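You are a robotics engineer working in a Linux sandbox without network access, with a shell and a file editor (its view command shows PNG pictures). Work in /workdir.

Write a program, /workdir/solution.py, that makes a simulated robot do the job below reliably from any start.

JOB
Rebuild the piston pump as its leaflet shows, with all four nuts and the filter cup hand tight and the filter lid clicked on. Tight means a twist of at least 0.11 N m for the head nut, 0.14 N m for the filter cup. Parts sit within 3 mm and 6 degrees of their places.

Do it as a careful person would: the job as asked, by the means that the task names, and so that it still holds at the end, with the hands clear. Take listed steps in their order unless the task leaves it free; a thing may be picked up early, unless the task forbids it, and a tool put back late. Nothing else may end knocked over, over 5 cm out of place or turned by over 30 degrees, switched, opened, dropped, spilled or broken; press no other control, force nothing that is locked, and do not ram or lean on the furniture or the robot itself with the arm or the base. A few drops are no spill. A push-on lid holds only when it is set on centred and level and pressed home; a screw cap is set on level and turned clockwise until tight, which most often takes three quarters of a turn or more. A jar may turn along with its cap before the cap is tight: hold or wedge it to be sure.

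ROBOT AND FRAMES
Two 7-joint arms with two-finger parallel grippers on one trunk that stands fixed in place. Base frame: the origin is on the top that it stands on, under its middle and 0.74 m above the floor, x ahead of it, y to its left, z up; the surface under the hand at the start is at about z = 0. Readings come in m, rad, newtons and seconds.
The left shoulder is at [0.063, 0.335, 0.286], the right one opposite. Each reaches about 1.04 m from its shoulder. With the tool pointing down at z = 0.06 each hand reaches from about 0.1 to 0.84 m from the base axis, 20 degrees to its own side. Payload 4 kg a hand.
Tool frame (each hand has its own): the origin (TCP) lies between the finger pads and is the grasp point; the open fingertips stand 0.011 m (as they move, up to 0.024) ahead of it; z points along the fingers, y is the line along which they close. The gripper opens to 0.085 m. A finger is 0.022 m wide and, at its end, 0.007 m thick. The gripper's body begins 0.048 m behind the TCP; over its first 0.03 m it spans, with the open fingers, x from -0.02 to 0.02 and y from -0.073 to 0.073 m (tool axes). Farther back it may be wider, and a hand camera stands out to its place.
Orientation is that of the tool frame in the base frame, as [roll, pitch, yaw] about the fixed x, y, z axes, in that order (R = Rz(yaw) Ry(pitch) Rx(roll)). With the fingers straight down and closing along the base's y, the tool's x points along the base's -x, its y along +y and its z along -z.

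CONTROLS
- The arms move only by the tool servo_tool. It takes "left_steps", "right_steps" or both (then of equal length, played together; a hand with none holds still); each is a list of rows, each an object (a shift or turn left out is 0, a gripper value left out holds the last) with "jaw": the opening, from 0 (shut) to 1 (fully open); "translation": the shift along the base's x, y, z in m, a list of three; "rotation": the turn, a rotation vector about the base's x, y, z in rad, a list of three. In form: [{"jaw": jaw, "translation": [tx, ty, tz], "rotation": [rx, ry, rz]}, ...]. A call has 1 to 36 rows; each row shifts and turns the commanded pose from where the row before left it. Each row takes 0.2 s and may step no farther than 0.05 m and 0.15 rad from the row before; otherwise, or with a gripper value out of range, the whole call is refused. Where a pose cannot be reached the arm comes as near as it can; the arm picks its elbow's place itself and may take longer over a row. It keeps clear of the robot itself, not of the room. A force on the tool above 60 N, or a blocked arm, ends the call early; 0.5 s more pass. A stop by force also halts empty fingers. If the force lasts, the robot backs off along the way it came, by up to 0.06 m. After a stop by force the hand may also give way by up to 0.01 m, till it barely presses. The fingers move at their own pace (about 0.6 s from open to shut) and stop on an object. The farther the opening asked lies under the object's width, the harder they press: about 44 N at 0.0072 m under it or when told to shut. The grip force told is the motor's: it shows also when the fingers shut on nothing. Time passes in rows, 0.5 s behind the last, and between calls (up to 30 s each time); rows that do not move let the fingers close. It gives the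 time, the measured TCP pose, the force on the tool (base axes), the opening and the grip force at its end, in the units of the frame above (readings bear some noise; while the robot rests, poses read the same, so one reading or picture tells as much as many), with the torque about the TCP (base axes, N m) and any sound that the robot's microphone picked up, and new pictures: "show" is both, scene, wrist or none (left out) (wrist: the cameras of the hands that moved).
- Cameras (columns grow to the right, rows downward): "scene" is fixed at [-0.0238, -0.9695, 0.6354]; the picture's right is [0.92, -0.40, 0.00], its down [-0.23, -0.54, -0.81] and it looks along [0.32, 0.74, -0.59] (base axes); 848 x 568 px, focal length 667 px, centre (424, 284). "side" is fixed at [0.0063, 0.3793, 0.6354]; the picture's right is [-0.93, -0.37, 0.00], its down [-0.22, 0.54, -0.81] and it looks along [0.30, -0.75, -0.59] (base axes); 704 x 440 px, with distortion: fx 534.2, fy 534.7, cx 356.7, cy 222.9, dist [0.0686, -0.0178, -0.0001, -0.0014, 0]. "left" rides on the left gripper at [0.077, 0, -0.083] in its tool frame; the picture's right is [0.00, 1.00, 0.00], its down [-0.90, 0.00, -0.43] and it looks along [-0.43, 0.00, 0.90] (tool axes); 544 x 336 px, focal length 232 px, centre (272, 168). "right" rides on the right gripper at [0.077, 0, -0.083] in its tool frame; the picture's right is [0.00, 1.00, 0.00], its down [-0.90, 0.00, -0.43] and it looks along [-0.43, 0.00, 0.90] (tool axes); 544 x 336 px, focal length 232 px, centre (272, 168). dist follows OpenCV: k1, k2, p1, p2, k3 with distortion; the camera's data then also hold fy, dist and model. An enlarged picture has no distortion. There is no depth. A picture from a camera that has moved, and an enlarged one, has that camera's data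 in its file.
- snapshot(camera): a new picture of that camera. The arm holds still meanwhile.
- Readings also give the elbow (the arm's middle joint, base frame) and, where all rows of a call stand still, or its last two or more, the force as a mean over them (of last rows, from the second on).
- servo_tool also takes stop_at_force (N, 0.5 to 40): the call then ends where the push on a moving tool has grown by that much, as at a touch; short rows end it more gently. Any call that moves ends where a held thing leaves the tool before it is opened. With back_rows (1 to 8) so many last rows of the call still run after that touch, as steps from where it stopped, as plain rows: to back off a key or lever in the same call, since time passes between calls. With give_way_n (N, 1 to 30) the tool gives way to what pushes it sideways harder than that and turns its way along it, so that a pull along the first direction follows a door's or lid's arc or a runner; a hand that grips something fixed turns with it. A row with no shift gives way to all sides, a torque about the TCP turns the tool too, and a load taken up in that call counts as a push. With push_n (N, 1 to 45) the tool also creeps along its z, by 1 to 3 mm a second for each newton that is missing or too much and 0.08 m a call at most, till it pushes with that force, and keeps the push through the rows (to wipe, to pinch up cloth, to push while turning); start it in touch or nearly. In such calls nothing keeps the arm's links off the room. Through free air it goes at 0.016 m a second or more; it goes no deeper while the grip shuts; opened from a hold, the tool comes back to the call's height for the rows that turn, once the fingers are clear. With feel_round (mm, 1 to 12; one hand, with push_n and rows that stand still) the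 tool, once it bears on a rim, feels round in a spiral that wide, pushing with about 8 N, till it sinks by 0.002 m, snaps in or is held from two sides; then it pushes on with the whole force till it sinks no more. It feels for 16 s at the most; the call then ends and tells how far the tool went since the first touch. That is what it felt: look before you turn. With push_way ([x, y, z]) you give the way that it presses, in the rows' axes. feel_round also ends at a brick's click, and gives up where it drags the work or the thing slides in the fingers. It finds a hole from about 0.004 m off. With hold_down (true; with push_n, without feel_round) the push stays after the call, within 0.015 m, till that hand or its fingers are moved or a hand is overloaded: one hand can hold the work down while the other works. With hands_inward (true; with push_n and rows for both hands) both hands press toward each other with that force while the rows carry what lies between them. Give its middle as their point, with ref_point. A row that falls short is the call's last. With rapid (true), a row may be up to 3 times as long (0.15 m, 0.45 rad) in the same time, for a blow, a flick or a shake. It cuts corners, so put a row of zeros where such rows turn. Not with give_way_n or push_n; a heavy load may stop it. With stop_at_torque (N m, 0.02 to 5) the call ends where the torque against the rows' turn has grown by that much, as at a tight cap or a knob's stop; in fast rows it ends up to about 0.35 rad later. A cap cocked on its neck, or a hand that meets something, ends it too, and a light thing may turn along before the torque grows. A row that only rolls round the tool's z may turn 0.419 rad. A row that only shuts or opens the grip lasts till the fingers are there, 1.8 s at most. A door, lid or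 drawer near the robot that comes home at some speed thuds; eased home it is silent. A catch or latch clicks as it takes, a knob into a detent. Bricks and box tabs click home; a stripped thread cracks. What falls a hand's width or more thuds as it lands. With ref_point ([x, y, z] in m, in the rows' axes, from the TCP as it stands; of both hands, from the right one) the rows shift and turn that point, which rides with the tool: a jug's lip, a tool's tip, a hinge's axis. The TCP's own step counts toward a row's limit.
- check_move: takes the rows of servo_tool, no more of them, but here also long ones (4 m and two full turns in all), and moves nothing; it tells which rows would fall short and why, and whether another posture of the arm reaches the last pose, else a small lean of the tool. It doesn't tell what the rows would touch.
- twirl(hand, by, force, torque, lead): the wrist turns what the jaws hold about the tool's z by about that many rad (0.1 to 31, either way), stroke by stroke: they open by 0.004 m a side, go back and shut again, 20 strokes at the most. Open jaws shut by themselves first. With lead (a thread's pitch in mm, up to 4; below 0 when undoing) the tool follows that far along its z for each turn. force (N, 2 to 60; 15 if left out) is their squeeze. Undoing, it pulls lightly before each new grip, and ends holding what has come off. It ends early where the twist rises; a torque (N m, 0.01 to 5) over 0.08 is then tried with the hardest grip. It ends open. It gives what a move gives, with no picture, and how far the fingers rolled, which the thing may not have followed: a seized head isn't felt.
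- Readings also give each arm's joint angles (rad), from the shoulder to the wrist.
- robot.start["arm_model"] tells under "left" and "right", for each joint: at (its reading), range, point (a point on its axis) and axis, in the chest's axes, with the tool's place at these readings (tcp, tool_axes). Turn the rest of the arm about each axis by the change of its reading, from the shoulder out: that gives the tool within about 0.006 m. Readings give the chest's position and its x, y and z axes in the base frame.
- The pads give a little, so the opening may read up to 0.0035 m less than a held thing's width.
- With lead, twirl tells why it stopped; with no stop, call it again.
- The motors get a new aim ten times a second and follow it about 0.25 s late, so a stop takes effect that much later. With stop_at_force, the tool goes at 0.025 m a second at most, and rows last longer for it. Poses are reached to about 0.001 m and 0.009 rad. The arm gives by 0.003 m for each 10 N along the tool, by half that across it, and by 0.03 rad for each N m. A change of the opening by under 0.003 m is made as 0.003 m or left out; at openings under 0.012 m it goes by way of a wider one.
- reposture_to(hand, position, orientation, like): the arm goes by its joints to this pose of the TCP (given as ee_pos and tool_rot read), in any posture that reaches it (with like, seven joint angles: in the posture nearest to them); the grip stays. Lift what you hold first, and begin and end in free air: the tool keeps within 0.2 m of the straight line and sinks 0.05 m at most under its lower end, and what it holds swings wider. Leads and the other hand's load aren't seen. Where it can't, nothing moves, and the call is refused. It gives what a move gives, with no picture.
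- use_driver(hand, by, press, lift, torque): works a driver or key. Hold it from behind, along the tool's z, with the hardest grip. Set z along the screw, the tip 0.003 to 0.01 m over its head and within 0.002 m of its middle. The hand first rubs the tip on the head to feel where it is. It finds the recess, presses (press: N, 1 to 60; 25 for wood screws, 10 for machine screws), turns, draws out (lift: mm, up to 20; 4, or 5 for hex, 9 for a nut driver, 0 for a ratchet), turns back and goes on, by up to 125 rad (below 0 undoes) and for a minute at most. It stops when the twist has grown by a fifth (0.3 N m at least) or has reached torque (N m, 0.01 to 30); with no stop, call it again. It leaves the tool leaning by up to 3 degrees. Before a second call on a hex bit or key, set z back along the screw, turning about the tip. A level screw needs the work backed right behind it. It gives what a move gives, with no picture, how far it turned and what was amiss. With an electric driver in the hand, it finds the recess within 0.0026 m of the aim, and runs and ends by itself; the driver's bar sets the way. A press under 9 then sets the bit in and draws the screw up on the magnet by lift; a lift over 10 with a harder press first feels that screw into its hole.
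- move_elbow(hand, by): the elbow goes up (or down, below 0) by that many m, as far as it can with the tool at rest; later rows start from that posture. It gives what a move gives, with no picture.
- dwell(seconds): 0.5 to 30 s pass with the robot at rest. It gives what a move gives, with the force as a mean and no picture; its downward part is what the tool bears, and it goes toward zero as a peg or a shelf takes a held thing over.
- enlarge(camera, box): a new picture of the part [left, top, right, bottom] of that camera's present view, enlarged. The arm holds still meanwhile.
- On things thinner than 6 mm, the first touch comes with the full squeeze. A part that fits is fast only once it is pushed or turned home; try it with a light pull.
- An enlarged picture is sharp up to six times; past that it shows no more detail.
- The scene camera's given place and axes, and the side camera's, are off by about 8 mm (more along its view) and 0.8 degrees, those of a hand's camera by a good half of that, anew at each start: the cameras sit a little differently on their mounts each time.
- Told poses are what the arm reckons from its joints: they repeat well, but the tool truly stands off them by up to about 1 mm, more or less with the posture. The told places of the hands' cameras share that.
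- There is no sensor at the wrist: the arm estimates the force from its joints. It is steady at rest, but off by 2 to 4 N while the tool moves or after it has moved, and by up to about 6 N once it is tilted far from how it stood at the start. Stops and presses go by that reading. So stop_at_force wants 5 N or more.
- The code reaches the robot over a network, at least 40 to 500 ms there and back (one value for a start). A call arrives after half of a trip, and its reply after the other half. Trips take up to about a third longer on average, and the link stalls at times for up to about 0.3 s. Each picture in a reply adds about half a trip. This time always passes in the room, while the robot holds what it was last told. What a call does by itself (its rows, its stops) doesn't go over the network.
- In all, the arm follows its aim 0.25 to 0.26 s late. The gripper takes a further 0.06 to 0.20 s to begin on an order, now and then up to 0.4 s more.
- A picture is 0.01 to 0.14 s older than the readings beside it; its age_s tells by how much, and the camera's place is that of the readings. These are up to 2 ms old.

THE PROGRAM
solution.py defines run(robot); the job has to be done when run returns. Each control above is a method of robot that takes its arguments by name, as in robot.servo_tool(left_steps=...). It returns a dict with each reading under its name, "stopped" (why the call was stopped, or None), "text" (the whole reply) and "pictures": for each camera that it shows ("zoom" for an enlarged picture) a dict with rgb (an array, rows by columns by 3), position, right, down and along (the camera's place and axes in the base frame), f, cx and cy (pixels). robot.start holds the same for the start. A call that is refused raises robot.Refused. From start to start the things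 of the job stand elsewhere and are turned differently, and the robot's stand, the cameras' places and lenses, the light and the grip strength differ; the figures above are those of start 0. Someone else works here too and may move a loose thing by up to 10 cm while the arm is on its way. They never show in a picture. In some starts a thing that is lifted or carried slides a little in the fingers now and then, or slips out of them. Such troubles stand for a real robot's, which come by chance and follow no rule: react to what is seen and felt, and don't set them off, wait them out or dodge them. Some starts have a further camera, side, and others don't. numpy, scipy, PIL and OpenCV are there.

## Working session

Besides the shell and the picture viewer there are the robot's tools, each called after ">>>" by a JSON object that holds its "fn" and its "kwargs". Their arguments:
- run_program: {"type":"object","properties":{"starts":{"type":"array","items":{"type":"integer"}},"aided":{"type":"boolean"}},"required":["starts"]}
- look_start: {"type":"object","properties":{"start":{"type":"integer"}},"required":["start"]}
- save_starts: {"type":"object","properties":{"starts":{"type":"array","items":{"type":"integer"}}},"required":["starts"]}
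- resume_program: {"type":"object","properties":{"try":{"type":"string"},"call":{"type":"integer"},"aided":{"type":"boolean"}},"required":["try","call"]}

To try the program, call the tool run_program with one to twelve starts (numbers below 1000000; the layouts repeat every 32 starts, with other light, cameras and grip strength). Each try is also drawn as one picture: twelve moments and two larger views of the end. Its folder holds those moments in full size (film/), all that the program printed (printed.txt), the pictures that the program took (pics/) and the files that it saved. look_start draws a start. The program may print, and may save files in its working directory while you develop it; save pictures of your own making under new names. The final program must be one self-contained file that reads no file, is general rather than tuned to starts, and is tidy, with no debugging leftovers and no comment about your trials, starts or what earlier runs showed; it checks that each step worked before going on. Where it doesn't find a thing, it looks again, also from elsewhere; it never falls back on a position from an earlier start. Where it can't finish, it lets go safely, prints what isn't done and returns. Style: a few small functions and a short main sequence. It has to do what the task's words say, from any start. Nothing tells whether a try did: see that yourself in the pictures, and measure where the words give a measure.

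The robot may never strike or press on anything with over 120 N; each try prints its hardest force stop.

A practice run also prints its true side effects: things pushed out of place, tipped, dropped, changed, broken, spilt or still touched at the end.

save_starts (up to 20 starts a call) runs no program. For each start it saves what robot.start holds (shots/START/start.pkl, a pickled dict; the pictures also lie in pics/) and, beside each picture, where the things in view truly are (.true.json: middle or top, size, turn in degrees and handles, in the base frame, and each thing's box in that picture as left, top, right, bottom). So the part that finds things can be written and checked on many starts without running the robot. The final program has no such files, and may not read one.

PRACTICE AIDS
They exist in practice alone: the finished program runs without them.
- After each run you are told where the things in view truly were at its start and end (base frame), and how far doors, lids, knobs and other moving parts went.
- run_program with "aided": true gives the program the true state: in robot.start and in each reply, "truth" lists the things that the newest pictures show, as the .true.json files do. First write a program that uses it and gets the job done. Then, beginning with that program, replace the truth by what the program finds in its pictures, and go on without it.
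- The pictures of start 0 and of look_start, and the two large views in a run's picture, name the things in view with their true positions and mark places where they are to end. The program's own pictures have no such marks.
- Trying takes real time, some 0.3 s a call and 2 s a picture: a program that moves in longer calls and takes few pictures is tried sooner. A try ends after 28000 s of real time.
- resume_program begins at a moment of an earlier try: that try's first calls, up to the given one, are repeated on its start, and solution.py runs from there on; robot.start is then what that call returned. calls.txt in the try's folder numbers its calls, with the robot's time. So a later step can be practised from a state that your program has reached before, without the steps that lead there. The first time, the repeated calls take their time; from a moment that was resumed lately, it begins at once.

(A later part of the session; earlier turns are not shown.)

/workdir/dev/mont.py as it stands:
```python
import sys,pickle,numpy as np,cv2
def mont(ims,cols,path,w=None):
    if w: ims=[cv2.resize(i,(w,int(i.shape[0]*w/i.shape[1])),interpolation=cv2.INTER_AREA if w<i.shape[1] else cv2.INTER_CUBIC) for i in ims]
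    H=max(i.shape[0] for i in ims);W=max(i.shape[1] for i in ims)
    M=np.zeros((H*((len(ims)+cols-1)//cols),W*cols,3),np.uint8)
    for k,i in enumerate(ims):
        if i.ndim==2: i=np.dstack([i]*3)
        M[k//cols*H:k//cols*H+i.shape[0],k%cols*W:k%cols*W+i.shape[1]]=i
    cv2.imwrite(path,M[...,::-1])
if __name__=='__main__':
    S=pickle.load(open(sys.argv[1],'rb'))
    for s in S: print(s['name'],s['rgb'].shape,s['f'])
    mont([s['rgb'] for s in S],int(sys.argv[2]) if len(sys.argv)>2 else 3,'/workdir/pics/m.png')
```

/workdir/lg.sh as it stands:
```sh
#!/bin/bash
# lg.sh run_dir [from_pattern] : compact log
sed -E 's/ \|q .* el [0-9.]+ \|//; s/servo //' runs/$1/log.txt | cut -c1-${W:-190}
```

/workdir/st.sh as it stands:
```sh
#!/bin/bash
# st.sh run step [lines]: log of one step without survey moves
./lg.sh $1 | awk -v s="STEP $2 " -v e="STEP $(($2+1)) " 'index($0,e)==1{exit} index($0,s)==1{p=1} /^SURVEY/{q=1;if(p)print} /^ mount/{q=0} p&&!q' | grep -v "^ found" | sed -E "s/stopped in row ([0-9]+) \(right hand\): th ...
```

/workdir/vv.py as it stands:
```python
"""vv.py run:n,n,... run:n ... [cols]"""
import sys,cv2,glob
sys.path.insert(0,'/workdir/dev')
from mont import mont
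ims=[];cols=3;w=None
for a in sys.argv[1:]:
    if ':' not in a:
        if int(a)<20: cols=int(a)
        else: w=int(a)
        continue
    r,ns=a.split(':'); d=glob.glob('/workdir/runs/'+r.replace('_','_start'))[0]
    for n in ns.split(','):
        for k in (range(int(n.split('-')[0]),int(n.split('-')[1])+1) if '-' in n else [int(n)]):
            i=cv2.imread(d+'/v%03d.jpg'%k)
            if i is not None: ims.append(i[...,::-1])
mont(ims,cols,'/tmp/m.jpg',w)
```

View /tmp/m.jpg

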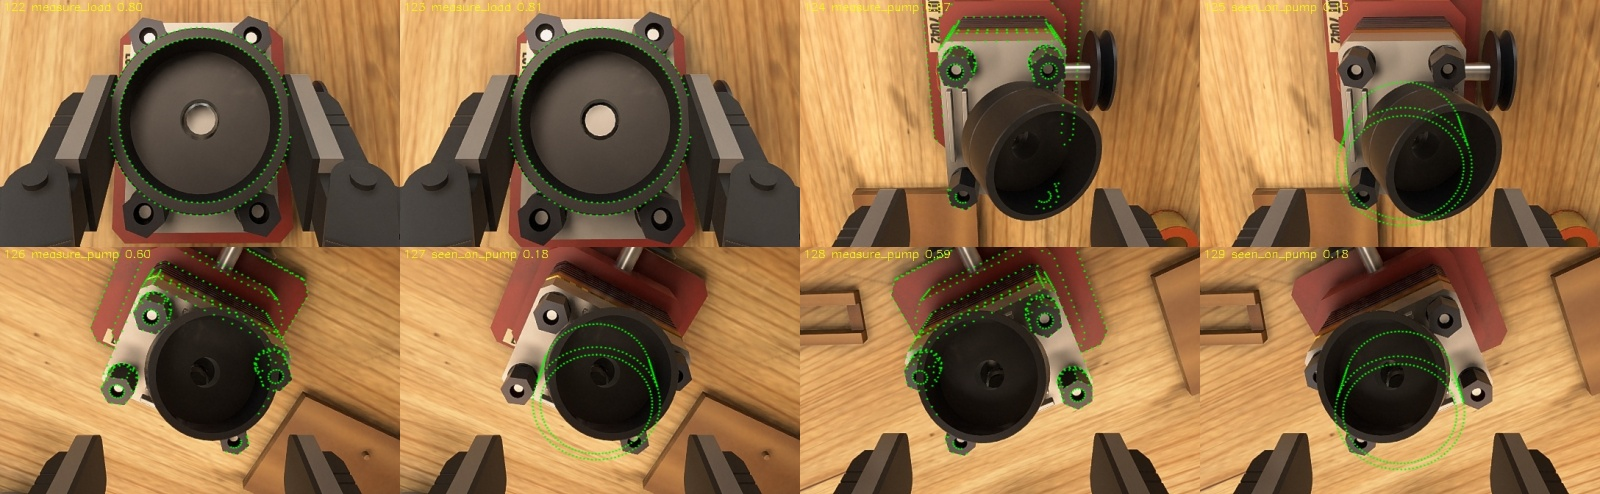

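```bash
cd /workdir; grep -E "#65[135] " runs/041_start142/log.txt | cut -c1-200; grep "#732" runs/041_start142/log.txt | cut -c1-500; W=150 ./st.sh 041_start149 2 34; W=150 ./st.sh 041_start155 4 60
```

```text
  #651 1365.0 servo 9 {'stop_at_force': 7} [278.8 -62.8 168.6] F [-2.4, -3.0, -2.7] Mz -0.17 w 49.1 44.6 |q [ 0.31  0.25  0.01  2.48 -1.35  0.68  2.49] el 0.6941 | stopped in row 9 (right hand): the f
  #653 1367.0 servo 2  [279.4 -62.5 168.9] F [-0.7, -2.1, -1.7] Mz -0.21 w 58.1 0.0 |q [ 0.31  0.25  0.01  2.48 -1.35  0.68  2.48] el 0.6941 |
  #655 1371.1 servo 14  [278.4 -56.3 212.1] F [1.2, 0.0, 0.8] Mz -0.06 w 58.1 0.2 |q [ 0.95  0.21  0.07  1.95 -0.02  0.98  0.7 ] el 0.6971 |
  #732 1565.6 servo 15  [ 591.9 -169.1  334.7] F [-0.6, 0.9, 4.8] Mz -0.02 w 62.0 0.0 |q [ 0.4   0.71  0.23  0.74 -0.1   1.8  -0.13] el 0.6029 | stops so far: 1 stopped in row 15 (right hand): the arm was blocked (hand on something outside); the commanded pose is now the measured one
STEP 2 valve plate call 93 real 311
 #95 161.0 5 [432.2 42.2 167.9] F [-0.4, 0.5, 1.1] Mz 0.06 w 68.4 0.1
 #96 164.6 2 sf14 [432.5 42. 92.6] F [0.5, -1.2, 1.1] Mz 0.18 w 68.4 0.1
 fit hover valve plate [431.98 40.24 11.5 ] yaw 61.5 tilt [0. 0.] moved [-0.33 -1.64 0. ] score 0.49 SIDE 0 ['0.49', '0.45']
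 fit 20 recognise [432.28 40.79 13.14] yaw 61.5 tilt [0. 0.] score 0.83 
 #99 167.6 2 sf12 [431.5 39.7 56.7] F [1.6, -0.1, 1.5] Mz 0.15 w 68.4 0.0
 #100 169.5 6 sf8 [431.5 40.5 32.5] F [1.8, 1.3, 1.7] Mz 0.15 w 68.4 0.0
 #101 170.9 2 [431.4 40.3 32.2] F [1.6, 0.9, 2.0] Mz 0.09 w 56.1 24.1
 #103 172.4 3 [431.4 40.1 72.2] F [-0.3, -1.2, 0.1] Mz -0.06 w 56.1 23.6
 #105 175.0 8 [ 331.5 -155.4 172.7] F [1.3, -0.3, -2.3] Mz -0.03 w 56.1 23.4
 fit 21 measure_load [ 332.23 -155.12 153.07] yaw 90.0 tilt [0.12 0.25] score 0.73 off [0.04 0.29 1.16]
 fit 22 measure_pump [ 332.05 -105.56 -0. ] yaw -90.0 tilt [0. 0.] score 0.60 
 #108 176.7 2 [ 331.5 -105.5 168.1] F [1.8, -0.5, -1.5] Mz 0.09 w 56.1 23.7
 #109 177.8 1 sf10 [ 331.5 -105.9 157.1] F [0.4, -1.2, -0.8] Mz 0.08 w 56.1 23.8
 fit 23 measure_load [ 332.08 -105.44 137.6 ] yaw 90.0 tilt [-0.01 -0.33] score 0.73 off [0.07 0.34 1.28]
 #111 180.5 9 sf7 [ 331.4 -105.8 149.2] F [0.3, -0.2, -0.9] Mz 0.12 w 56.1 23.8
 fit 24 measure_load [ 331.85 -105.41 129.79] yaw 90.0 tilt [-0.01 -0.37] score 0.73 off [0.07 0.33 1.29]
 #113 182.4 7 sf12 [ 331.4 -105.8 138.4] F [1.3, -1.2, 0.5] Mz 0.14 w 56.1 24.2 STOP5 force
 fit 25 measure_load [ 332.12 -105.57 119.07] yaw 90.0 tilt [0.01 0.23] score 0.66 off [0.06 0.37 1.5 ]
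 #115 183.6 1 [ 331.1 -105.8 143.4] F [1.5, -3.1, -0.2] Mz -0.16 w 56.1 23.9
 fit 26 measure_load [ 331.87 -105.4 124.53] yaw 89.9 tilt [0.03 0.28] score 0.67 off [0.05 0.36 1.57]
 #117 186.5 9 sf7 [ 331.3 -105.8 138.3] F [2.0, -0.9, 0.0] Mz 0.07 w 56.1 24.0 STOP9 force
 fit 27 measure_load [ 331.85 -105.61 119.16] yaw 90.0 tilt [0.03 0.23] score 0.65 off [0.04 0.33 1.49]
 #119 187.7 1 [ 331.2 -105.8 142.9] F [1.5, -0.4, -2.3] Mz -0.06 w 56.1 23.5
 fit 28 measure_load [ 331.59 -105.56 123.8 ] yaw 90.0 tilt [0.02 0.26] score 0.67 off [0.03 0.32 1.5 ]
 #121 188.8 1 [ 331.5 -106.2 142.6] F [-0.1, -2.4, -0.3] Mz 0.05 w 56.1 24.0
 fit 29 measure_load [ 332.03 -105.85 123.45] yaw 90.0 tilt [0.05 0.24] score 0.69 off [0.04 0.36 1.53]
 #123 191.8 9 sf7 [ 331.6 -106. 138.5] F [2.3, -1.1, -0.2] Mz 0.08 w 56.1 23.7 STOP9 force
 fit 30 measure_load [ 331.98 -105.62 119.22] yaw 90.0 tilt [0. 0.24] score 0.68 off [0.04 0.32 1.45]
 #125 193.3 2 [ 331.9 -105.7 138.6] F [2.5, -1.0, 1.9] Mz 0.1 w 65.6 0.0
 #126 194.5 3 [ 331.5 -105.7 208.5] F [2.6, -0.8, 0.9] Mz -0.02 w 65.6 0.0
 fit 31 measure_pump [ 331.57 -105.45 -0. ] yaw -90.1 tilt [0. 0.] score 0.49 
 fit 32 seen_on_pump [ 331.95 -105.25 119.49] yaw -90.1 tilt [0. 0.] score 0.76 
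 #129 196.7 1 [ 332.1 -105.6 201. ] F [1.4, 0.3, 0.0] Mz 0.06 w 68.9 0.1
STEP 4 disc valve call 151 real 386
 #153 230.9 6 [135.3 -0.2 172.9] F [1.7, 0.9, -0.3] Mz 0.02 w 26.8 0.1
 #154 234.8 2 sf14 [136. 0.6 90.4] F [2.9, 0.2, 0.4] Mz -0.05 w 26.8 0.0
 fit hover disc valve [136.12 1.29 0. ] yaw 3.4 tilt [0. 0.] moved [0.22 1.09 0. ] score 0.74 SIDE 0 ['0.74', '0.35', '0.58']
 fit 38 recognise [135.7 1.67 -1.16] yaw 3.4 tilt [0. 0.] score 0.77 
 #157 239.4 2 sf12 [136.1 0.4 55.1] F [1.6, 0.4, -0.2] Mz 0.01 w 26.8 0.0
 #158 241.3 6 sf8 [135.9 0.6 30.1] F [1.1, -1.4, -1.2] Mz -0.04 w 26.8 0.1
 #159 242.8 2 [135.8 0.7 30. ] F [1.1, -1.0, -0.7] Mz 0.05 w 14.8 28.5
 #161 244.2 3 [136.2 0.2 70.1] F [2.1, -0.3, -2.3] Mz 0.0 w 14.8 28.6
 #163 247.1 10 [281. 7.8 181.2] F [2.0, -1.5, -2.3] Mz -0.05 w 14.8 29.3
 fit 39 measure_load [281.02 8.94 150.94] yaw 90.2 tilt [-0.47 0.17] score 0.73 off [0.06 0.3 0.16]
 fit 40 measure_pump [280.7 -53.6 -0. ] yaw -90.0 tilt [0. 0.] score 0.57 
 #166 248.9 2 [280.3 -42.6 179.9] F [2.9, 0.7, -1.8] Mz 0.05 w 14.8 28.8
 #167 251.3 2 sf10 [279.6 -42.5 135.7] F [1.8, -0.8, -0.2] Mz -0.06 w 14.8 28.9
 fit 41 measure_load [280.03 -41.78 105.74] yaw 89.8 tilt [-0.08 0.07] score 0.73 off [0.08 0.29 0.16]
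 #169 252.5 1 [280.8 -43.1 136. ] F [1.2, -0.5, 0.0] Mz -0.09 w 14.8 29.0
 fit 42 measure_load [281.23 -41.86 105.96] yaw 89.8 tilt [-0.06 0.04] score 0.73 off [0.08 0.29 0.17]
 #171 253.6 1 [280.7 -43.1 135.9] F [1.3, -0.4, -0.2] Mz -0.09 w 14.8 28.8
 fit 43 measure_load [281.11 -41.87 105.95] yaw 89.8 tilt [-0.02 0.01] score 0.72 off [0.07 0.29 0.17]
 #173 254.9 1 [279.8 -43.1 136.3] F [1.5, -0.8, -1.3] Mz -0.11 w 14.8 28.1
 fit 44 measure_load [279.84 -42.17 106.15] yaw 90.3 tilt [-0.05 0.02] score 0.73 off [0.07 0.29 0.16]
 #175 256.1 1 [280.8 -43.3 136.1] F [0.7, -1.3, -0.8] Mz -0.06 w 14.8 29.0
 #176 258.5 9 sf7 [280.4 -43. 128.2] F [0.8, -1.2, 0.4] Mz 0.0 w 14.8 28.7
 #177 260.3 4 sf7 [280.6 -42.8 128. ] F [0.5, -0.7, 1.3] Mz 0.0 w 14.8 28.6 STOP4 force
 fit 45 measure_load [280.77 -42.19 98.15] yaw 90.3 tilt [0.18 0.41] score 0.77 off [0.05 0.23 0.17]
 #179 261.8 2 [280.7 -42.7 128. ] F [0.8, -0.6, 0.6] Mz -0.01 w 23.6 0.0
 #180 262.9 2 [280.9 -43.1 183.1] F [2.6, 1.4, -1.2] Mz -0.11 w 23.6 0.2
 fit 46 measure_pump [280.55 -54.13 -0. ] yaw -89.9 tilt [0. 0.] score 0.56 
 fit 47 seen_on_pump [281.09 -43.81 101.31] yaw -89.4 tilt [0. 0.] score 0.64 
 #183 265.7 1 [280.3 -43.7 190.9] F [1.6, 2.2, -2.8] Mz -0.04 w 26.8 0.0
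 fit 48 recognise [280.94 -41.54 97.02] yaw -94.6 tilt [0. 0.] score 0.81 
 #186 269.2 2 sf12 [280.5 -45.5 156.9] F [0.6, 2.3, -1.2] Mz 0.05 w 26.8 0.1
 #187 271.0 6 sf8 [280.9 -44.7 131.2] F [1.1, 0.6, 0.1] Mz 0.07 w 26.8 0.0
 #188 272.3 2 [281. -44.7 131.5] F [1.4, 0.7, 0.4] Mz 0.07 w 14.8 29.3
 #190 273.7 3 [280.9 -45.2 172.3] F [1.4, -0.3, -1.1] Mz -0.04 w 14.8 29.0
PRINT Trouble: the disc valve caught on its way down.
 #192 275.2 3 [279.8 7.9 179.6] F [0.4, -1.7, -2.3] Mz 0.02 w 14.8 28.5
 fit 49 measure_load [280.62 8.65 149.61] yaw 90.4 tilt [ 0.35 -0.89] score 0.48 off [ 0.28 -0.29 -0.32]
 fit 50 measure_load [280.53 8.7 149.67] yaw 90.3 tilt [ 0.26 -1.05] score 0.48 off [ 0.17 -0.26 -0.27]
 fit 51 measure_pump [280.81 -53.7 -0. ] yaw -89.9 tilt [0. 0.] score 0.57 
 #195 276.9 2 [280.3 -42.8 180.1] F [-0.2, -0.6, -0.5] Mz -0.06 w 14.8 29.0
 #196 279.3 2 sf10 [280.5 -43.1 136.5] F [0.9, 1.0, -0.1] Mz 0.0 w 14.8 28.3
 fit 52 measure_load [280.98 -43.07 106.2 ] yaw 89.9 tilt [ 0.14 -0.26] score 0.50 off [ 0.19 -0.22 -0.21]
 fit 53 measure_load [281.03 -43.2 106.12] yaw 89.9 tilt [-0.12 0.2 ] score 0.48 off [ 0.21 -0.29 -0.29]
 #198 280.6 1 [280.8 -41.7 136.9] F [1.3, 0.7, 0.1] Mz -0.03 w 14.8 28.7
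 fit 54 measure_load [281.56 -41.83 106.73] yaw 89.9 tilt [ 0.08 -0.33] score 0.50 off [ 0.18 -0.21 -0.2 ]
 fit 55 measure_load [281.6 -41.93 106.65] yaw 89.9 tilt [-0.09 0.01] score 0.48 off [ 0.2 -0.27 -0.28]
 #200 281.8 1 [279.5 -42.5 136.2] F [0.9, 1.2, -1.2] Mz -0.05 w 14.8 28.0
 fit 56 measure_load [280.39 -42.35 106.02] yaw 89.9 tilt [-0.09 -0.14] score 0.50 off [ 0.27 -0.23 -0.22]
 fit 57 measure_load [280.36 -42.45 105.96] yaw 89.9 tilt [-0.27 0.13] score 0.50 off [ 0.21 -0.29 -0.29]
 #202 283.1 1 [280.1 -41.7 136.2] F [0.8, 1.8, -2.3] Mz -0.07 w 14.8 28.7
 fit 58 measure_load [280.79 -41.68 106.05] yaw 90.3 tilt [-0.21 0.1 ] score 0.50 off [ 0.21 -0.22 -0.2 ]
 fit 59 measure_load [280.78 -41.77 105.98] yaw 90.2 tilt [-0.25 0.37] score 0.48 off [ 0.19 -0.27 -0.27]
 #204 284.4 1 [279.7 -42.5 136.4] F [0.6, 2.0, -2.6] Mz -0.09 w 14.8 28.4
 #205 286.2 9 sf7 [280. -43. 135.1] F [1.3, 1.0, -1.4] Mz -0.05 w 14.8 29.3 STOP5 force
 fit 60 measure_load [280.78 -42.79 105.04] yaw 90.3 tilt [-0.1 -0.01] score 0.50 off [ 0.18 -0.2 -0.19]
 fit 61 measure_load [280.84 -43.05 104.89] yaw 90.3 tilt [-0.36 0.91] score 0.49 off [ 0.2 -0.34 -0.34]
 #207 287.4 1 [280.1 -42.6 140.3] F [1.2, 0.9, -2.7] Mz -0.02 w 14.8 28.8
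 fit 62 measure_load [280.8 -42.55 110.27] yaw 90.3 tilt [-0.12 0.1 ] score 0.50 off [ 0.17 -0.23 -0.21]
 fit 63 measure_load [280.87 -42.67 110.17] yaw 90.3 tilt [-0.42 0.53] score 0.50 off [ 0.21 -0.29 -0.31]
```

```bash
cd /workdir; ls runs/041_start155/pics | sed -n '1,6p;60,66p'; cat dev/h.py; cat dev/lf.py | head -30; cat src/c_fit.py
```

```text
000_left.json
000_left.png
000_right.json
000_right.png
000_scene.json
000_scene.png
096_zoom.png
097_zoom.json
097_zoom.png
101_zoom.json
101_zoom.png
103_zoom.json
103_zoom.png
from lib import *
KK = {k.name: k for k in PARTS + [NUT_BLOCK, PISTON_BLOCK, LEAFLET]}
def state(run,i):
    S=pickle.load(open('/workdir/runs/%s/state%d.pkl'%(run,i),'rb'))
    arm=Arm.__new__(Arm); arm.side='right'; arm.mount,arm.shoulder,arm.lens=S['mount'],S['shoulder'],S['lens']
    arm.reading={'right_tool_rot':[np.pi,0,0],'right_ee_pos':[.35,-.2,.3],'right_gripper_width':.03,'right_joint angles':[0,0,0,1.5,0,1.5,0]}
    arm.reaches=lambda *a:True
    b=Bench(arm); b.pump=Thing(replace(CRANKCASE,shape=Shape(*S['pump'][:2])),S['pump'][2]); b.things=[Thing(KK[n],w,s) for n,w,s in S['things'] if n in KK]
    return b
from lib import *
def loadfits(run):
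    """first measure_load of every carry: view, fitted pose, held middle, kind"""
    P=pics(run); E=[int(l.split()[0]) for l in open('/workdir/runs/%s/calls.txt'%run) if 'enlarge' in l]
    out=[];n=0;new=False
    for l in open('/workdir/runs/%s/log.txt'%run):
        if l.startswith('STEP'): kind=KINDS[' '.join(l.split()[2:-4])]
        if l.startswith(' mount'):
            a=[float(x) for x in re.findall(r'-?\d+\.?\d*(?:e-\d+)?',l)[:6]]; mount=pose(a[:3],np.array(a[3:])*1e-3)
        m=re.match(r'  #(\d+) .* w ([\d.]+) ',l)
        if m: n=int(m[1]); w=float(m[2])
        m=re.match(r' fit \d+ recognise \[(.*?)\]',l)
        if m: new=True; rec=float(m[1].split()[2])
        m=re.match(r' fit \d+ measure_load \[(.*?)\] yaw (\S+) tilt \[(.*?)\] score ([\d.]+) off \[(.*?)\]',l)
        if m and new:
            new=False; t=np.radians([float(x) for x in m[3].split()])
            v=View(P[[i for i,e in enumerate(E) if e>n][0]],mount); v.tool=v.told@inv(CAMERA); v.screens.append(Thing(Kind('f',fingers(w),GREY),v.tool))
            wh=pose([float(x) for x in m[1].split()],(-t[1],t[0],0))@pose(turn=np.radians(float(m[2]))*UP)
            if norm(t)<0.3: out.append((v,wh,float(m[4]),np.array([float(x) for x in m[5].split()]),kind,rec))
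    return out
if __name__=='__main__':
  for d in sorted(glob.glob('/workdir/runs/036_*')):
    run=os.path.basename(d); print(run)
    for v,w,s,off,kind,rec in loadfits(run):
        if kind in (CYLINDER,HEAD,CUP) :
            w2,s2=max((refine([v],kind.shape,search(v,kind.shape,[moved(w,dz*UP)],3),FREE,(10,8,6,4,3,2,2)) for dz in (-3,0,3)),key=lambda r:r[1])
            print('  %-16s rec %.1f lean %5.2f scale %.1f'%(kind.name,rec,lean_of(v.tool),v.scale(w[:3,3])),'%.2f -> %.2f'%(s,s2),((apply(w2,kind.shape.middle)-apply(w,kind.shape.middle))+off)@v.tool[:3,:3])
# ---------------------------------------------------------------- pictures and model fitting

def sample(image, pixels):
    pixels = np.atleast_3d(pixels.astype(np.float32)).reshape(len(pixels), -1, 2)
    return cv2.remap(image, pixels, None, cv2.INTER_LINEAR, borderMode=cv2.BORDER_REPLICATE)


def contrast(change, level):
    """Relative change of colour. Hue counts most, since grain and shadows hardly alter it."""
    change = change / (level + 20)
    bright = change.mean(-1, keepdims=True)
    return np.sqrt(bright[..., 0] ** 2 + 4 * ((change - bright) ** 2).sum(-1))


class View:
    """A picture of the hand camera, with the camera's pose and the things that may hide others in it."""

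    def __init__(self, picture, mount):
        self.rgb = picture["rgb"].astype(np.float32)
        self.focal, self.centre = picture["f"], np.array([picture["cx"], picture["cy"]]) - 0.5
        self.told = pose(np.array(picture["position"]) * 1000)
        self.told[:3, :3] = Rotation.from_matrix(np.c_[picture["right"], picture["down"], picture["along"]]).as_matrix()
        self.camera, self.screens, self.ridge_maps = self.told @ mount, [], {}

    def project(self, points):
        local = apply(inv(self.camera), points)
        return self.focal * local[..., :2] / np.maximum(local[..., 2:], 1) + self.centre

    def lift(self, pixel, height):
        """The point at this height that the pixel shows."""
        ray = self.camera[:3, :3] @ np.r_[(np.array(pixel) - self.centre) / self.focal, 1]
        return self.camera[:3, 3] + ray * (height - self.camera[2, 3]) / ray[2]

    def scale(self, point):
        """Pixels per mm at a point."""
        return self.focal / max(apply(inv(self.camera), point)[2], 1)

    def shows(self, points, margin=3):
        pixels = self.project(points)
        inside = ((pixels > margin) & (pixels < np.array(self.rgb.shape[1::-1]) - margin)).all(-1)
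        for screen in self.screens:
            own = inv(screen.where)
            inside[inside] = ~screen.kind.shape.hides(apply(own, points[inside]), apply(own, self.camera[:3, 3]))
        return inside

    def edges(self, shape, where):
        """The shape's visible edge points, their pixels and the edges' normals in the picture."""
        points, along = shape.visible_edges(apply(inv(where), self.camera[:3, 3]))
        points, along = apply(where, points), along @ where[:3, :3].T
        pixels = self.project(points)
        step = self.project(points + along) - pixels
        length = norm(step, axis=1)
        keep = self.shows(points) & (length > 0.25 * self.scale(where[:3, 3]))
        return points[keep], pixels[keep], step[keep, ::-1] * (1, -1) / length[keep, None]

    def ridges(self, blur):
        """Edge strength (0 to 1) across each of eight directions."""
        if blur not in self.ridge_maps:
            soft = cv2.GaussianBlur(self.rgb, None, blur)
            dy, dx = np.gradient(soft * 2.5 * blur, axis=(0, 1))
            strong = np.array([contrast(dx * c + dy * s, soft) for c, s, _ in
                               (heading(k * np.pi / 8).astype(np.float32) for k in range(8))])
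            strong = np.maximum(strong - 0.7 * np.roll(strong, 4, 0), 0)
            self.ridge_maps[blur] = strong / (strong + 0.2)
        return self.ridge_maps[blur]

    def match(self, pixels, normals, reach):
        """How far along each normal the picture's edge lies, and how clear it is (0 to 1)."""
        steps = np.arange(-int(reach) - 3, int(reach) + 4)
        line = pixels[:, None] + steps[:, None] * normals[:, None]
        aside = normals[:, None, ::-1] * (1, -1)
        colours = sum(sample(self.rgb, line + k * aside) for k in (-1, 0, 1)) / 3
        colours = ndimage.gaussian_filter1d(colours, 0.8, axis=1)
        strength = contrast(1.5 * (colours[:, 2:] - colours[:, :-2]), colours.mean(1, keepdims=True))
        left, mid, right = strength[:, :-2], strength[:, 1:-1], strength[:, 2:]
        shift = steps[2:-2] + 0.5 * (right - left) / np.maximum(2 * mid - left - right, 1e-6)
        clear = np.where((mid >= left) & (mid > right), mid ** 2 / (mid ** 2 + 0.15 ** 2), 0)
        best = np.arange(len(pixels)), (clear / (1 + (shift / reach) ** 2)).argmax(1)
        return np.clip(shift[best], -reach - 2, reach + 2), clear[best]


def brightness(views, points):
    return np.median(np.vstack([sample(view.rgb, view.project(points)[None])[0][view.shows(points)] for view in views]))


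def search(view, shape, guesses, reach):
    """Slides each guessed pose level by up to reach; gives the one whose edges lie best on the picture's."""
    best = 0, guesses[0]
    for where in guesses:
        middle = apply(where, shape.middle)
        span = reach * view.scale(middle)
        stride = 1 if span < 14 else 2 if span < 50 else 3
        _, pixels, normals = view.edges(shape, where)
        if len(pixels) < 12:
            continue
        thin = slice(None, None, 1 + len(pixels) // 160)
        ways = np.round(np.arctan2(normals[thin, 1], normals[thin, 0]) * 8 / np.pi).astype(int) % 8
        steps = np.arange(-int(span / stride) - 1, int(span / stride) + 2) * stride
        maps = view.ridges(0.3 + 0.7 * stride)
        columns, rows = (np.clip(np.round(pixels[thin, k]).astype(int)[:, None] + steps, 0, maps.shape[2 - k] - 1)
                         for k in (0, 1))
        scores = maps[ways[:, None, None], rows[:, :, None], columns[:, None, :]].mean(0)
        row, column = np.unravel_index(scores.argmax(), scores.shape)
        if scores.max() > best[0]:
            pixel = view.project(middle) + (steps[column], steps[row])
            best = scores.max(), moved(where, view.lift(pixel, middle[2]) - middle)
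    return best[1]


def edge_equations(view, shape, where, reach):
    """Weighted rows that tie a small shift and turn of the shape to the edges found, and how well these agree."""
    points, pixels, normals = view.edges(shape, where)
    if len(points) < 12:
        return np.zeros((0, 3)), np.zeros((0, 3)), np.zeros(0), 0.0
    shift, clear = view.match(pixels, normals, reach)
    local = apply(inv(view.camera), points)
    slope = np.c_[normals, -(normals * local[:, :2]).sum(1) / local[:, 2]] * view.focal / local[:, 2:]
    weight = np.sqrt(clear / (1 + (shift / (0.4 * reach)) ** 2))
    agreement = np.mean(clear * np.exp(-(shift / max(1.2, 0.25 * view.scale(where[:3, 3]))) ** 2))
    return points, slope @ view.camera[:3, :3].T * weight[:, None], shift * weight, agreement


FLAT, LEVEL, FREE = (1, 1, 0, 0, 0, 1), (1, 1, 1, 0, 0, 1), (1, 1, 1, 1, 1, 1)


def refine(views, shape, where, freedom=LEVEL, reaches=(6, 4, 3, 2, 2), held=None):
    """Fits the pose (its free shifts and turns, in base axes) to the edges. Gives it and their agreement.

    A held thing is tied to the pose in which it was gripped: firmly sideways, and loosely where it can slide or turn.
    """
    for reach in reaches:
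        middle, stiffness, off = apply(where, shape.middle), np.full(6, 0.5), np.zeros(6)
        if held is not None:
            off = np.r_[middle - apply(held, shape.middle), turn_between(held, where) * shape.radius]
            stiffness = 3 * views[0].scale(middle) ** 2 / (1 + (off * (0, 0, 1, 1, 1, 1) / 1.5) ** 2)
        points, slopes, shifts, agreements = zip(*(edge_equations(view, shape, where, reach) for view in views))
        points, slopes, shifts = np.vstack(points), np.vstack(slopes), np.concatenate(shifts)
        rows = np.c_[slopes, np.cross(points - middle, slopes) / shape.radius] * freedom
        step = np.linalg.solve(rows.T @ rows + np.diag(stiffness), rows.T @ shifts - stiffness * off)
        where = pose(middle + step[:3], step[3:] / shape.radius) @ pose(-middle) @ where
    return where, np.mean(agreements)


def fit_near(view, shape, where):
    """Like refine, for a shape close before a camera that may be well off its told place, along its view too."""
    ray = where[:3, 3] - view.camera[:3, 3]
    guesses = [search(view, shape, [moved(where, share * ray)], 14) for share in np.arange(-0.15, 0.16, 0.025)]
    return max((refine([view], shape, guess, reaches=(6, 5, 4, 3, 2, 2)) for guess in guesses), key=lambda fit: fit[1])


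def fit_mount(views, shape, where, told, seen):
    """Fits how the camera sits on the hand to a shape on the bench, whose pose is fitted too.

    A point on the hand, whose place in the camera's frame is told, has to come out where it is seen.
    In each view the arm may stand a little off its told place.
    """
    mount, errors = np.eye(4), np.zeros((len(views), 3))
    stiffness = np.repeat([0.01, 0.01, 0.05, 2, 5], [3, 3, 3, 3, errors.size])
    across = 40 * np.c_[np.eye(2), -seen[:2] / seen[2]]
    for slide, reach in zip((25, 20, 12, 6, 0, 0, 0, 0, 0, 0), (5, 5, 5, 4, 5, 4, 3, 2, 2, 2)):
        point = apply(inv(mount), told)
        rows = [np.c_[np.zeros((2, 6)), across, np.cross(point, across) / 100, np.zeros((2, errors.size))]]
        shifts = [across @ point]
        for view, error, own in zip(views, errors, np.eye(len(views)) * (not slide)):
            view.camera, there = view.told @ mount, moved(where, error)
            near = search(view, shape, [there], slide) if slide else there
            points, slopes, shift, _ = edge_equations(view, shape, near, reach)
            local, local_slopes = apply(inv(view.camera), points), slopes @ view.camera[:3, :3]
            rows.append(np.c_[np.c_[slopes, np.cross(points - where[:3, 3], slopes) / 100] * FLAT,
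                              -local_slopes, -np.cross(local, local_slopes) / 100, np.kron(own, slopes)])
            shifts.append(shift + slopes @ (near - there)[:3, 3])
        rows, shifts = np.vstack(rows), np.concatenate(shifts)
        off = np.r_[np.zeros(6), mount[:3, 3], 100 * turn_between(np.eye(4), mount), errors.ravel()]
        step = np.linalg.solve(rows.T @ rows + np.diag(stiffness), rows.T @ shifts - stiffness * off)
        where, mount = moved(where, step[:3], step[3:6] / 100), mount @ pose(step[6:9], step[9:12] / 100)
        errors += step[12:].reshape(-1, 3)
    return mount, where
```

```bash
cd /workdir; cat dev/lib.py | head -40; cat src/b_parts.py
```

```text
import sys,glob,pickle,time
sys.path.insert(0,'/workdir/dev')
from mont import mont
for f in sorted(glob.glob('/workdir/src/[a-z]_*.py')): exec(compile(open(f).read(),f,'exec'))
np.set_printoptions(suppress=True,precision=2,linewidth=200)
RUNS=sorted(glob.glob('/workdir/runs/022_*/shots.pkl'))+sorted(glob.glob('/workdir/runs/*/survey.pkl'))
def load(f,calibrate=True):
    D=pickle.load(open(f,'rb')); S=D['shots']; T={}
    for s in S:
        for t in s.get('truth',[]):
            if 'centre' in t: T[(t['name'],round(t['centre'][0],2),round(t['centre'][1],2))]=t
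    T=list(T.values()); V=[View(s,np.eye(4)) for s in S]
    t=[t for t in T if t['name']=='pump crankcase'][0]
    pump=pose((t['centre'][0]*1e3-8,t['centre'][1]*1e3,0),(0,0,-np.pi/2))
    if not calibrate: return V,T,pump
    mount,p,sc=fit_mount([v for v in V if v.shows(pump[None,:3,3])[0]],CRANKCASE.shape,pump)
    for v in V: v.camera=v.told@mount
    return V,T,p,mount,sc,pump
def true_pose(t): return pose(np.r_[t['centre'][:2],t['foot_top_z'][0]]*1e3,(0,0,np.radians(t['yaw'])))
KINDS={k.name:k for k in PARTS}
import json,os
def pics(run):
    out=[]
    for f in sorted(glob.glob('/workdir/runs/%s/pics/*_zoom.png'%run)):
        j=json.load(open(f[:-3]+'json')); j['rgb']=cv2.imread(f)[...,::-1].copy(); j['name']=f; out.append(j)
    return out
import re
def fits(run,stepname,whos):
    """(view, pose) of the first fit after each move"""
    P=pics(run); E=[int(l.split()[0]) for l in open('/workdir/runs/%s/calls.txt'%run) if 'enlarge' in l]; assert len(E)==len(P),(len(E),len(P))
    out=[];step='';n=0;w=85;k=0;lastwho=None
    for l in open('/workdir/runs/%s/log.txt'%run):
        if l.startswith('STEP'): step=' '.join(l.split()[2:-4])
        if l.startswith(' mount'):
            a=[float(x) for x in re.findall(r'-?\d+\.?\d*',l)[:6]]; mount=pose(a[:3],np.array(a[3:])*1e-3)
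        m=re.match(r'  #(\d+) .* w ([\d.]+) ',l)
        if m: n=int(m[1]); w=float(m[2]); k=-1; lastwho=None
        m=re.match(r' fit \d+ (\w+) \[(.*?)\] yaw (\S+) tilt \[(.*?)\] score ([\d.]+)',l)
        if not m: continue
        new=m[1]!=lastwho; k+= new and m[1]!='seen_on_pump'; lastwho=m[1]
# ---------------------------------------------------------------- the things on the bench

# Sets of weights on a pixel's log colour, taken relative to the bench's. Each gives about 1 for that paint.
GREY, RED, BRASS = [(-2.6, 0, 2.6)], [(1, -2, 1)], [(-3, 6, -3)]
COPPER, BROWN = [(3.5, -2.3, -1.2), (1.5, 4.5, -6)], [(10, -20, 10), (20, -20, 0)]
UPRIGHT, LYING, UPSIDE_DOWN = ANY_SIDE = 0, np.pi / 2, np.pi
FLAT_SIDES = UPRIGHT, UPSIDE_DOWN


@dataclass(eq=False)
class Kind:
    name: str
    shape: Shape
    paint: list
    period: float = 0     # the turn about its axis after which it looks the same; 0 for round ones
    tips: float = 0       # how high on it the fingertips end
    tilts: tuple = (UPRIGHT,)

    def resting(self, at, yaw, tilt=UPRIGHT, spin=0):
        """The pose in which it lies with its middle over this point of a level surface."""
        turned = pose(turn=yaw * UP) @ pose(turn=(tilt, 0, 0)) @ pose(turn=spin * UP)
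        offset = np.r_[apply(turned, self.shape.middle)[:2], apply(turned, np.vstack(self.shape.corners))[:, 2].min()]
        return pose(at - offset) @ turned


@dataclass(eq=False)
class Thing:
    kind: Kind
    where: np.ndarray
    score: float = 1.0

    @property
    def middle(self):
        return apply(self.where, self.kind.shape.middle)

    @property
    def corners(self):
        return apply(self.where, np.vstack(self.kind.shape.corners))

    @property
    def yaw(self):
        return bearing(self.where[:, 0])

    @property
    def foot(self):
        return self.corners[:, 2].min()

    @property
    def tilt(self):
        return np.arccos(np.clip(self.where[2, 2], -1, 1))

    def width(self, tool):
        """How wide its main body is between the fingers of a hand in this pose."""
        return np.ptp(apply(self.where, self.kind.shape.corners[0]) @ tool[:3, 1])

    def distance(self, points):
        return self.kind.shape.distance(apply(inv(self.where), points))

    def covers(self, other):
        """Whether the two stand in one place."""
        return self.distance([(*other.middle[:2], z) for z in (5, 15, other.middle[2])]) < 3

    def add(self, part):
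        """Takes a part that now sits on this thing into its shape."""
        on = inv(self.where) @ part.where
        own, new = self.kind.shape, part.kind.shape
        solids = [(outline @ on[:2, :2].T + on[:2, 3], low + on[2, 3], top + on[2, 3]) for outline, low, top in new.solids]
        marks = [(outline @ on[:2, :2].T + on[:2, 3], height + on[2, 3], facing) for outline, height, facing in new.marks]
        self.kind = replace(self.kind, shape=Shape(own.solids + solids, own.marks + marks))


STUDS = [(30, 19), (-30, -19), (30, -19), (-30, 19)]
POCKETS = [(11.5, 0), (-11.5, 0)]
DECK = slab(78, 56, 4)


def stud_holes(*heights):
    return [(disc(7.1, *stud, 16), z, 1 if z else -1) for stud in STUDS for z in heights]


CRANKCASE = Kind("crankcase", Shape(
    [(slab(132, 108, 8), 0, 12), (slab(96, 76, 10), 12, 50)] + [(disc(5.7, *stud, 10), 50, 133.3) for stud in STUDS],
    [(disc(30), 50, 1)]), RED, np.pi)
CYLINDER = Kind("finned cylinder", Shape(
    [(DECK, 0, 44)], stud_holes(0, 44) + [(disc(39), 44, 1), (disc(39), 0, -1)]), GREY, np.pi, 24)
PISTON = Kind("piston", Shape(
    [(disc(37.7), 40.2, 61.6), (disc(36.5), 61.3, 65.9), (disc(37.8), 56.4, 57.6), (disc(37.8), 60.4, 61.6),
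     (disc(8.7, sides=12), 0, 38), (disc(12, sides=12), 2.8, 9)], [(disc(35.8), 38, -1)]), GREY, 0, 50, (UPRIGHT, LYING))
CROWN = Shape([(disc(36.9), 65.6, 65.8)])       # all that shows of the piston in its bore
PLATE = Kind("valve plate", Shape(
    [(DECK, 0, 8)], stud_holes(0, 8) + [(disc(16.2, *at, 20), 8, 1) for at in POCKETS]), BRASS, np.pi, 1.5, FLAT_SIDES)
VALVE = Kind("disc valve", Shape(
    [(disc(15), 0.9, 14.2), (disc(12.6), 0, 0.9), (disc(6.1, sides=12), 15, 16.6)], [(disc(13.2), 15, 1)]),
    COPPER, 0, 6, ANY_SIDE)
HEAD = Kind("cylinder head", Shape(
    [(DECK, 0, 20), (disc(20, sides=16), 20, 26), (disc(11.5, sides=12), 26, 34.5)],
    stud_holes(0, 20)), GREY, np.pi, 4)
NUT = Kind("head nut", Shape(
    [(disc(14.8, sides=6), 1.7, 16), (disc(15, sides=18), 0.2, 1.7)],
    [(disc(6.6, sides=16), 16, 1), (disc(6.6, sides=16), 0.2, -1)]), GREY, np.pi / 3, 6, ANY_SIDE)
CUP = Kind("filter cup", Shape(
    [(disc(50), 0, 30)], [(disc(44), 30, 1), (disc(12, sides=16), 0, -1)]), GREY, 0, 12, ANY_SIDE)
FILTER = Kind("pleated filter", Shape(
    [(disc(42), 23.9, 25.7), (disc(42), 0.3, 2.1), (disc(40.2), 2.1, 23.9)],
    [(disc(22.9), 25.7, 1), (disc(22.9), 0.3, -1)]), COPPER, 0, 17, (UPRIGHT, LYING))
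LID = Kind("filter lid", Shape(
    [(disc(57), 0, 14.5)], [(disc(22), 18, 1)] * 3 + [(disc(51), 0, -1)]),       # its white spot tells its top
    GREY, 0, 3, FLAT_SIDES)
PARTS = [CYLINDER, PISTON, PLATE, VALVE, VALVE, HEAD, NUT, NUT, NUT, NUT, CUP, FILTER, LID]
BULKY = [CYLINDER, PLATE, HEAD, CUP, FILTER, LID]

NUT_BLOCK = Kind("nut block", Shape([(slab(150, 104), 0, 11)]), BROWN, np.pi)
PISTON_BLOCK = Kind("piston block", Shape([(slab(60, 60), 0, 31)], [(disc(14, sides=16), 31, 1)]), BROWN, np.pi / 2)
PLATE_REST = Kind("plate rest", Shape([(slab(90, 39), 0, 11.5)]), BROWN, np.pi)
LEAFLET = Kind("leaflet", Shape(
    [(slab(24, 420, x=12), 0, 16)] + [(slab(193 - x, 420, x=(193 + x) / 2), 0, 1.37 * (x + 12)) for x in range(12, 190, 24)]),
    GREY, 2 * np.pi)
PULLEY = Kind("pulley", Shape([(slab(56, 14, y=63), 3, 59)]), GREY)        # in the crankcase's frame
POLE = Thing(Kind("camera pole", Shape(
    [(disc(104), 0, 95), (slab(150, 64), 60, 115), (slab(100, 56, x=-30), 115, 280)]), GREY), np.eye(4))
```

```bash
cd /workdir; python vv.py 041_142:130,134,136,137 4 400; ls runs/041_start142/film; grep -A8 "^SURVEY" runs/041_start142/log.txt | grep -c . ; grep " found filter cup\| found leaflet" runs/041_start142/log.txt | cut -c1-200
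```

```text
00_0s.png
01_50s.png
02_115s.png
03_187s.png
04_328s.png
05_450s.png
06_690s.png
07_900s.png
08_1124s.png
09_1386s.png
10_1668s.png
11_2005s.png
79
 found filter cup 0.60@-13,-244,15
 found leaflet 1.00@596,46,71
 found filter cup 0.70@-12,-245,15 0.49@652,-739,25(1.6)
 found leaflet 1.00@597,92,71
 found filter cup 0.57@594,-793,27(1.7) 0.43@-65,330,41(1.2) 0.56@564,-629,24(1.4)
 found leaflet 1.00@596,46,71
 found filter cup 0.43@680,-674,36(1.6) 0.60@560,-831,27(1.8) 0.56@530,-730,23(1.4)
 found leaflet 1.00@596,48,71
 found filter cup 0.51@659,-739,25(1.6) 0.58@505,-815,25(1.8) 0.56@671,-739,23(1.6) 0.40@366,-58,37(1.6) 0.46@617,-768,26(1.6)
 found leaflet 1.00@596,44,71
 found filter cup 0.60@595,-793,27(1.7) 0.43@-65,330,40(1.2) 0.42@366,-58,38(1.7)
 found leaflet 1.00@596,46,71
 found filter cup 0.46@704,-673,25(1.6) 0.42@350,344,32(2.0) 0.57@529,-832,27(1.4) 0.48@666,-179,30(1.3) 0.40@621,-428,39(1.7) 0.57@530,-731,25(1.4)
 found leaflet 1.00@596,48,71
 found filter cup 0.50@491,-163,35(1.9) 0.61@505,-860,29(1.8) 0.61@615,-154,23(1.8) 0.58@518,-145,36(1.2)
 found leaflet 1.00@597,90,71
```

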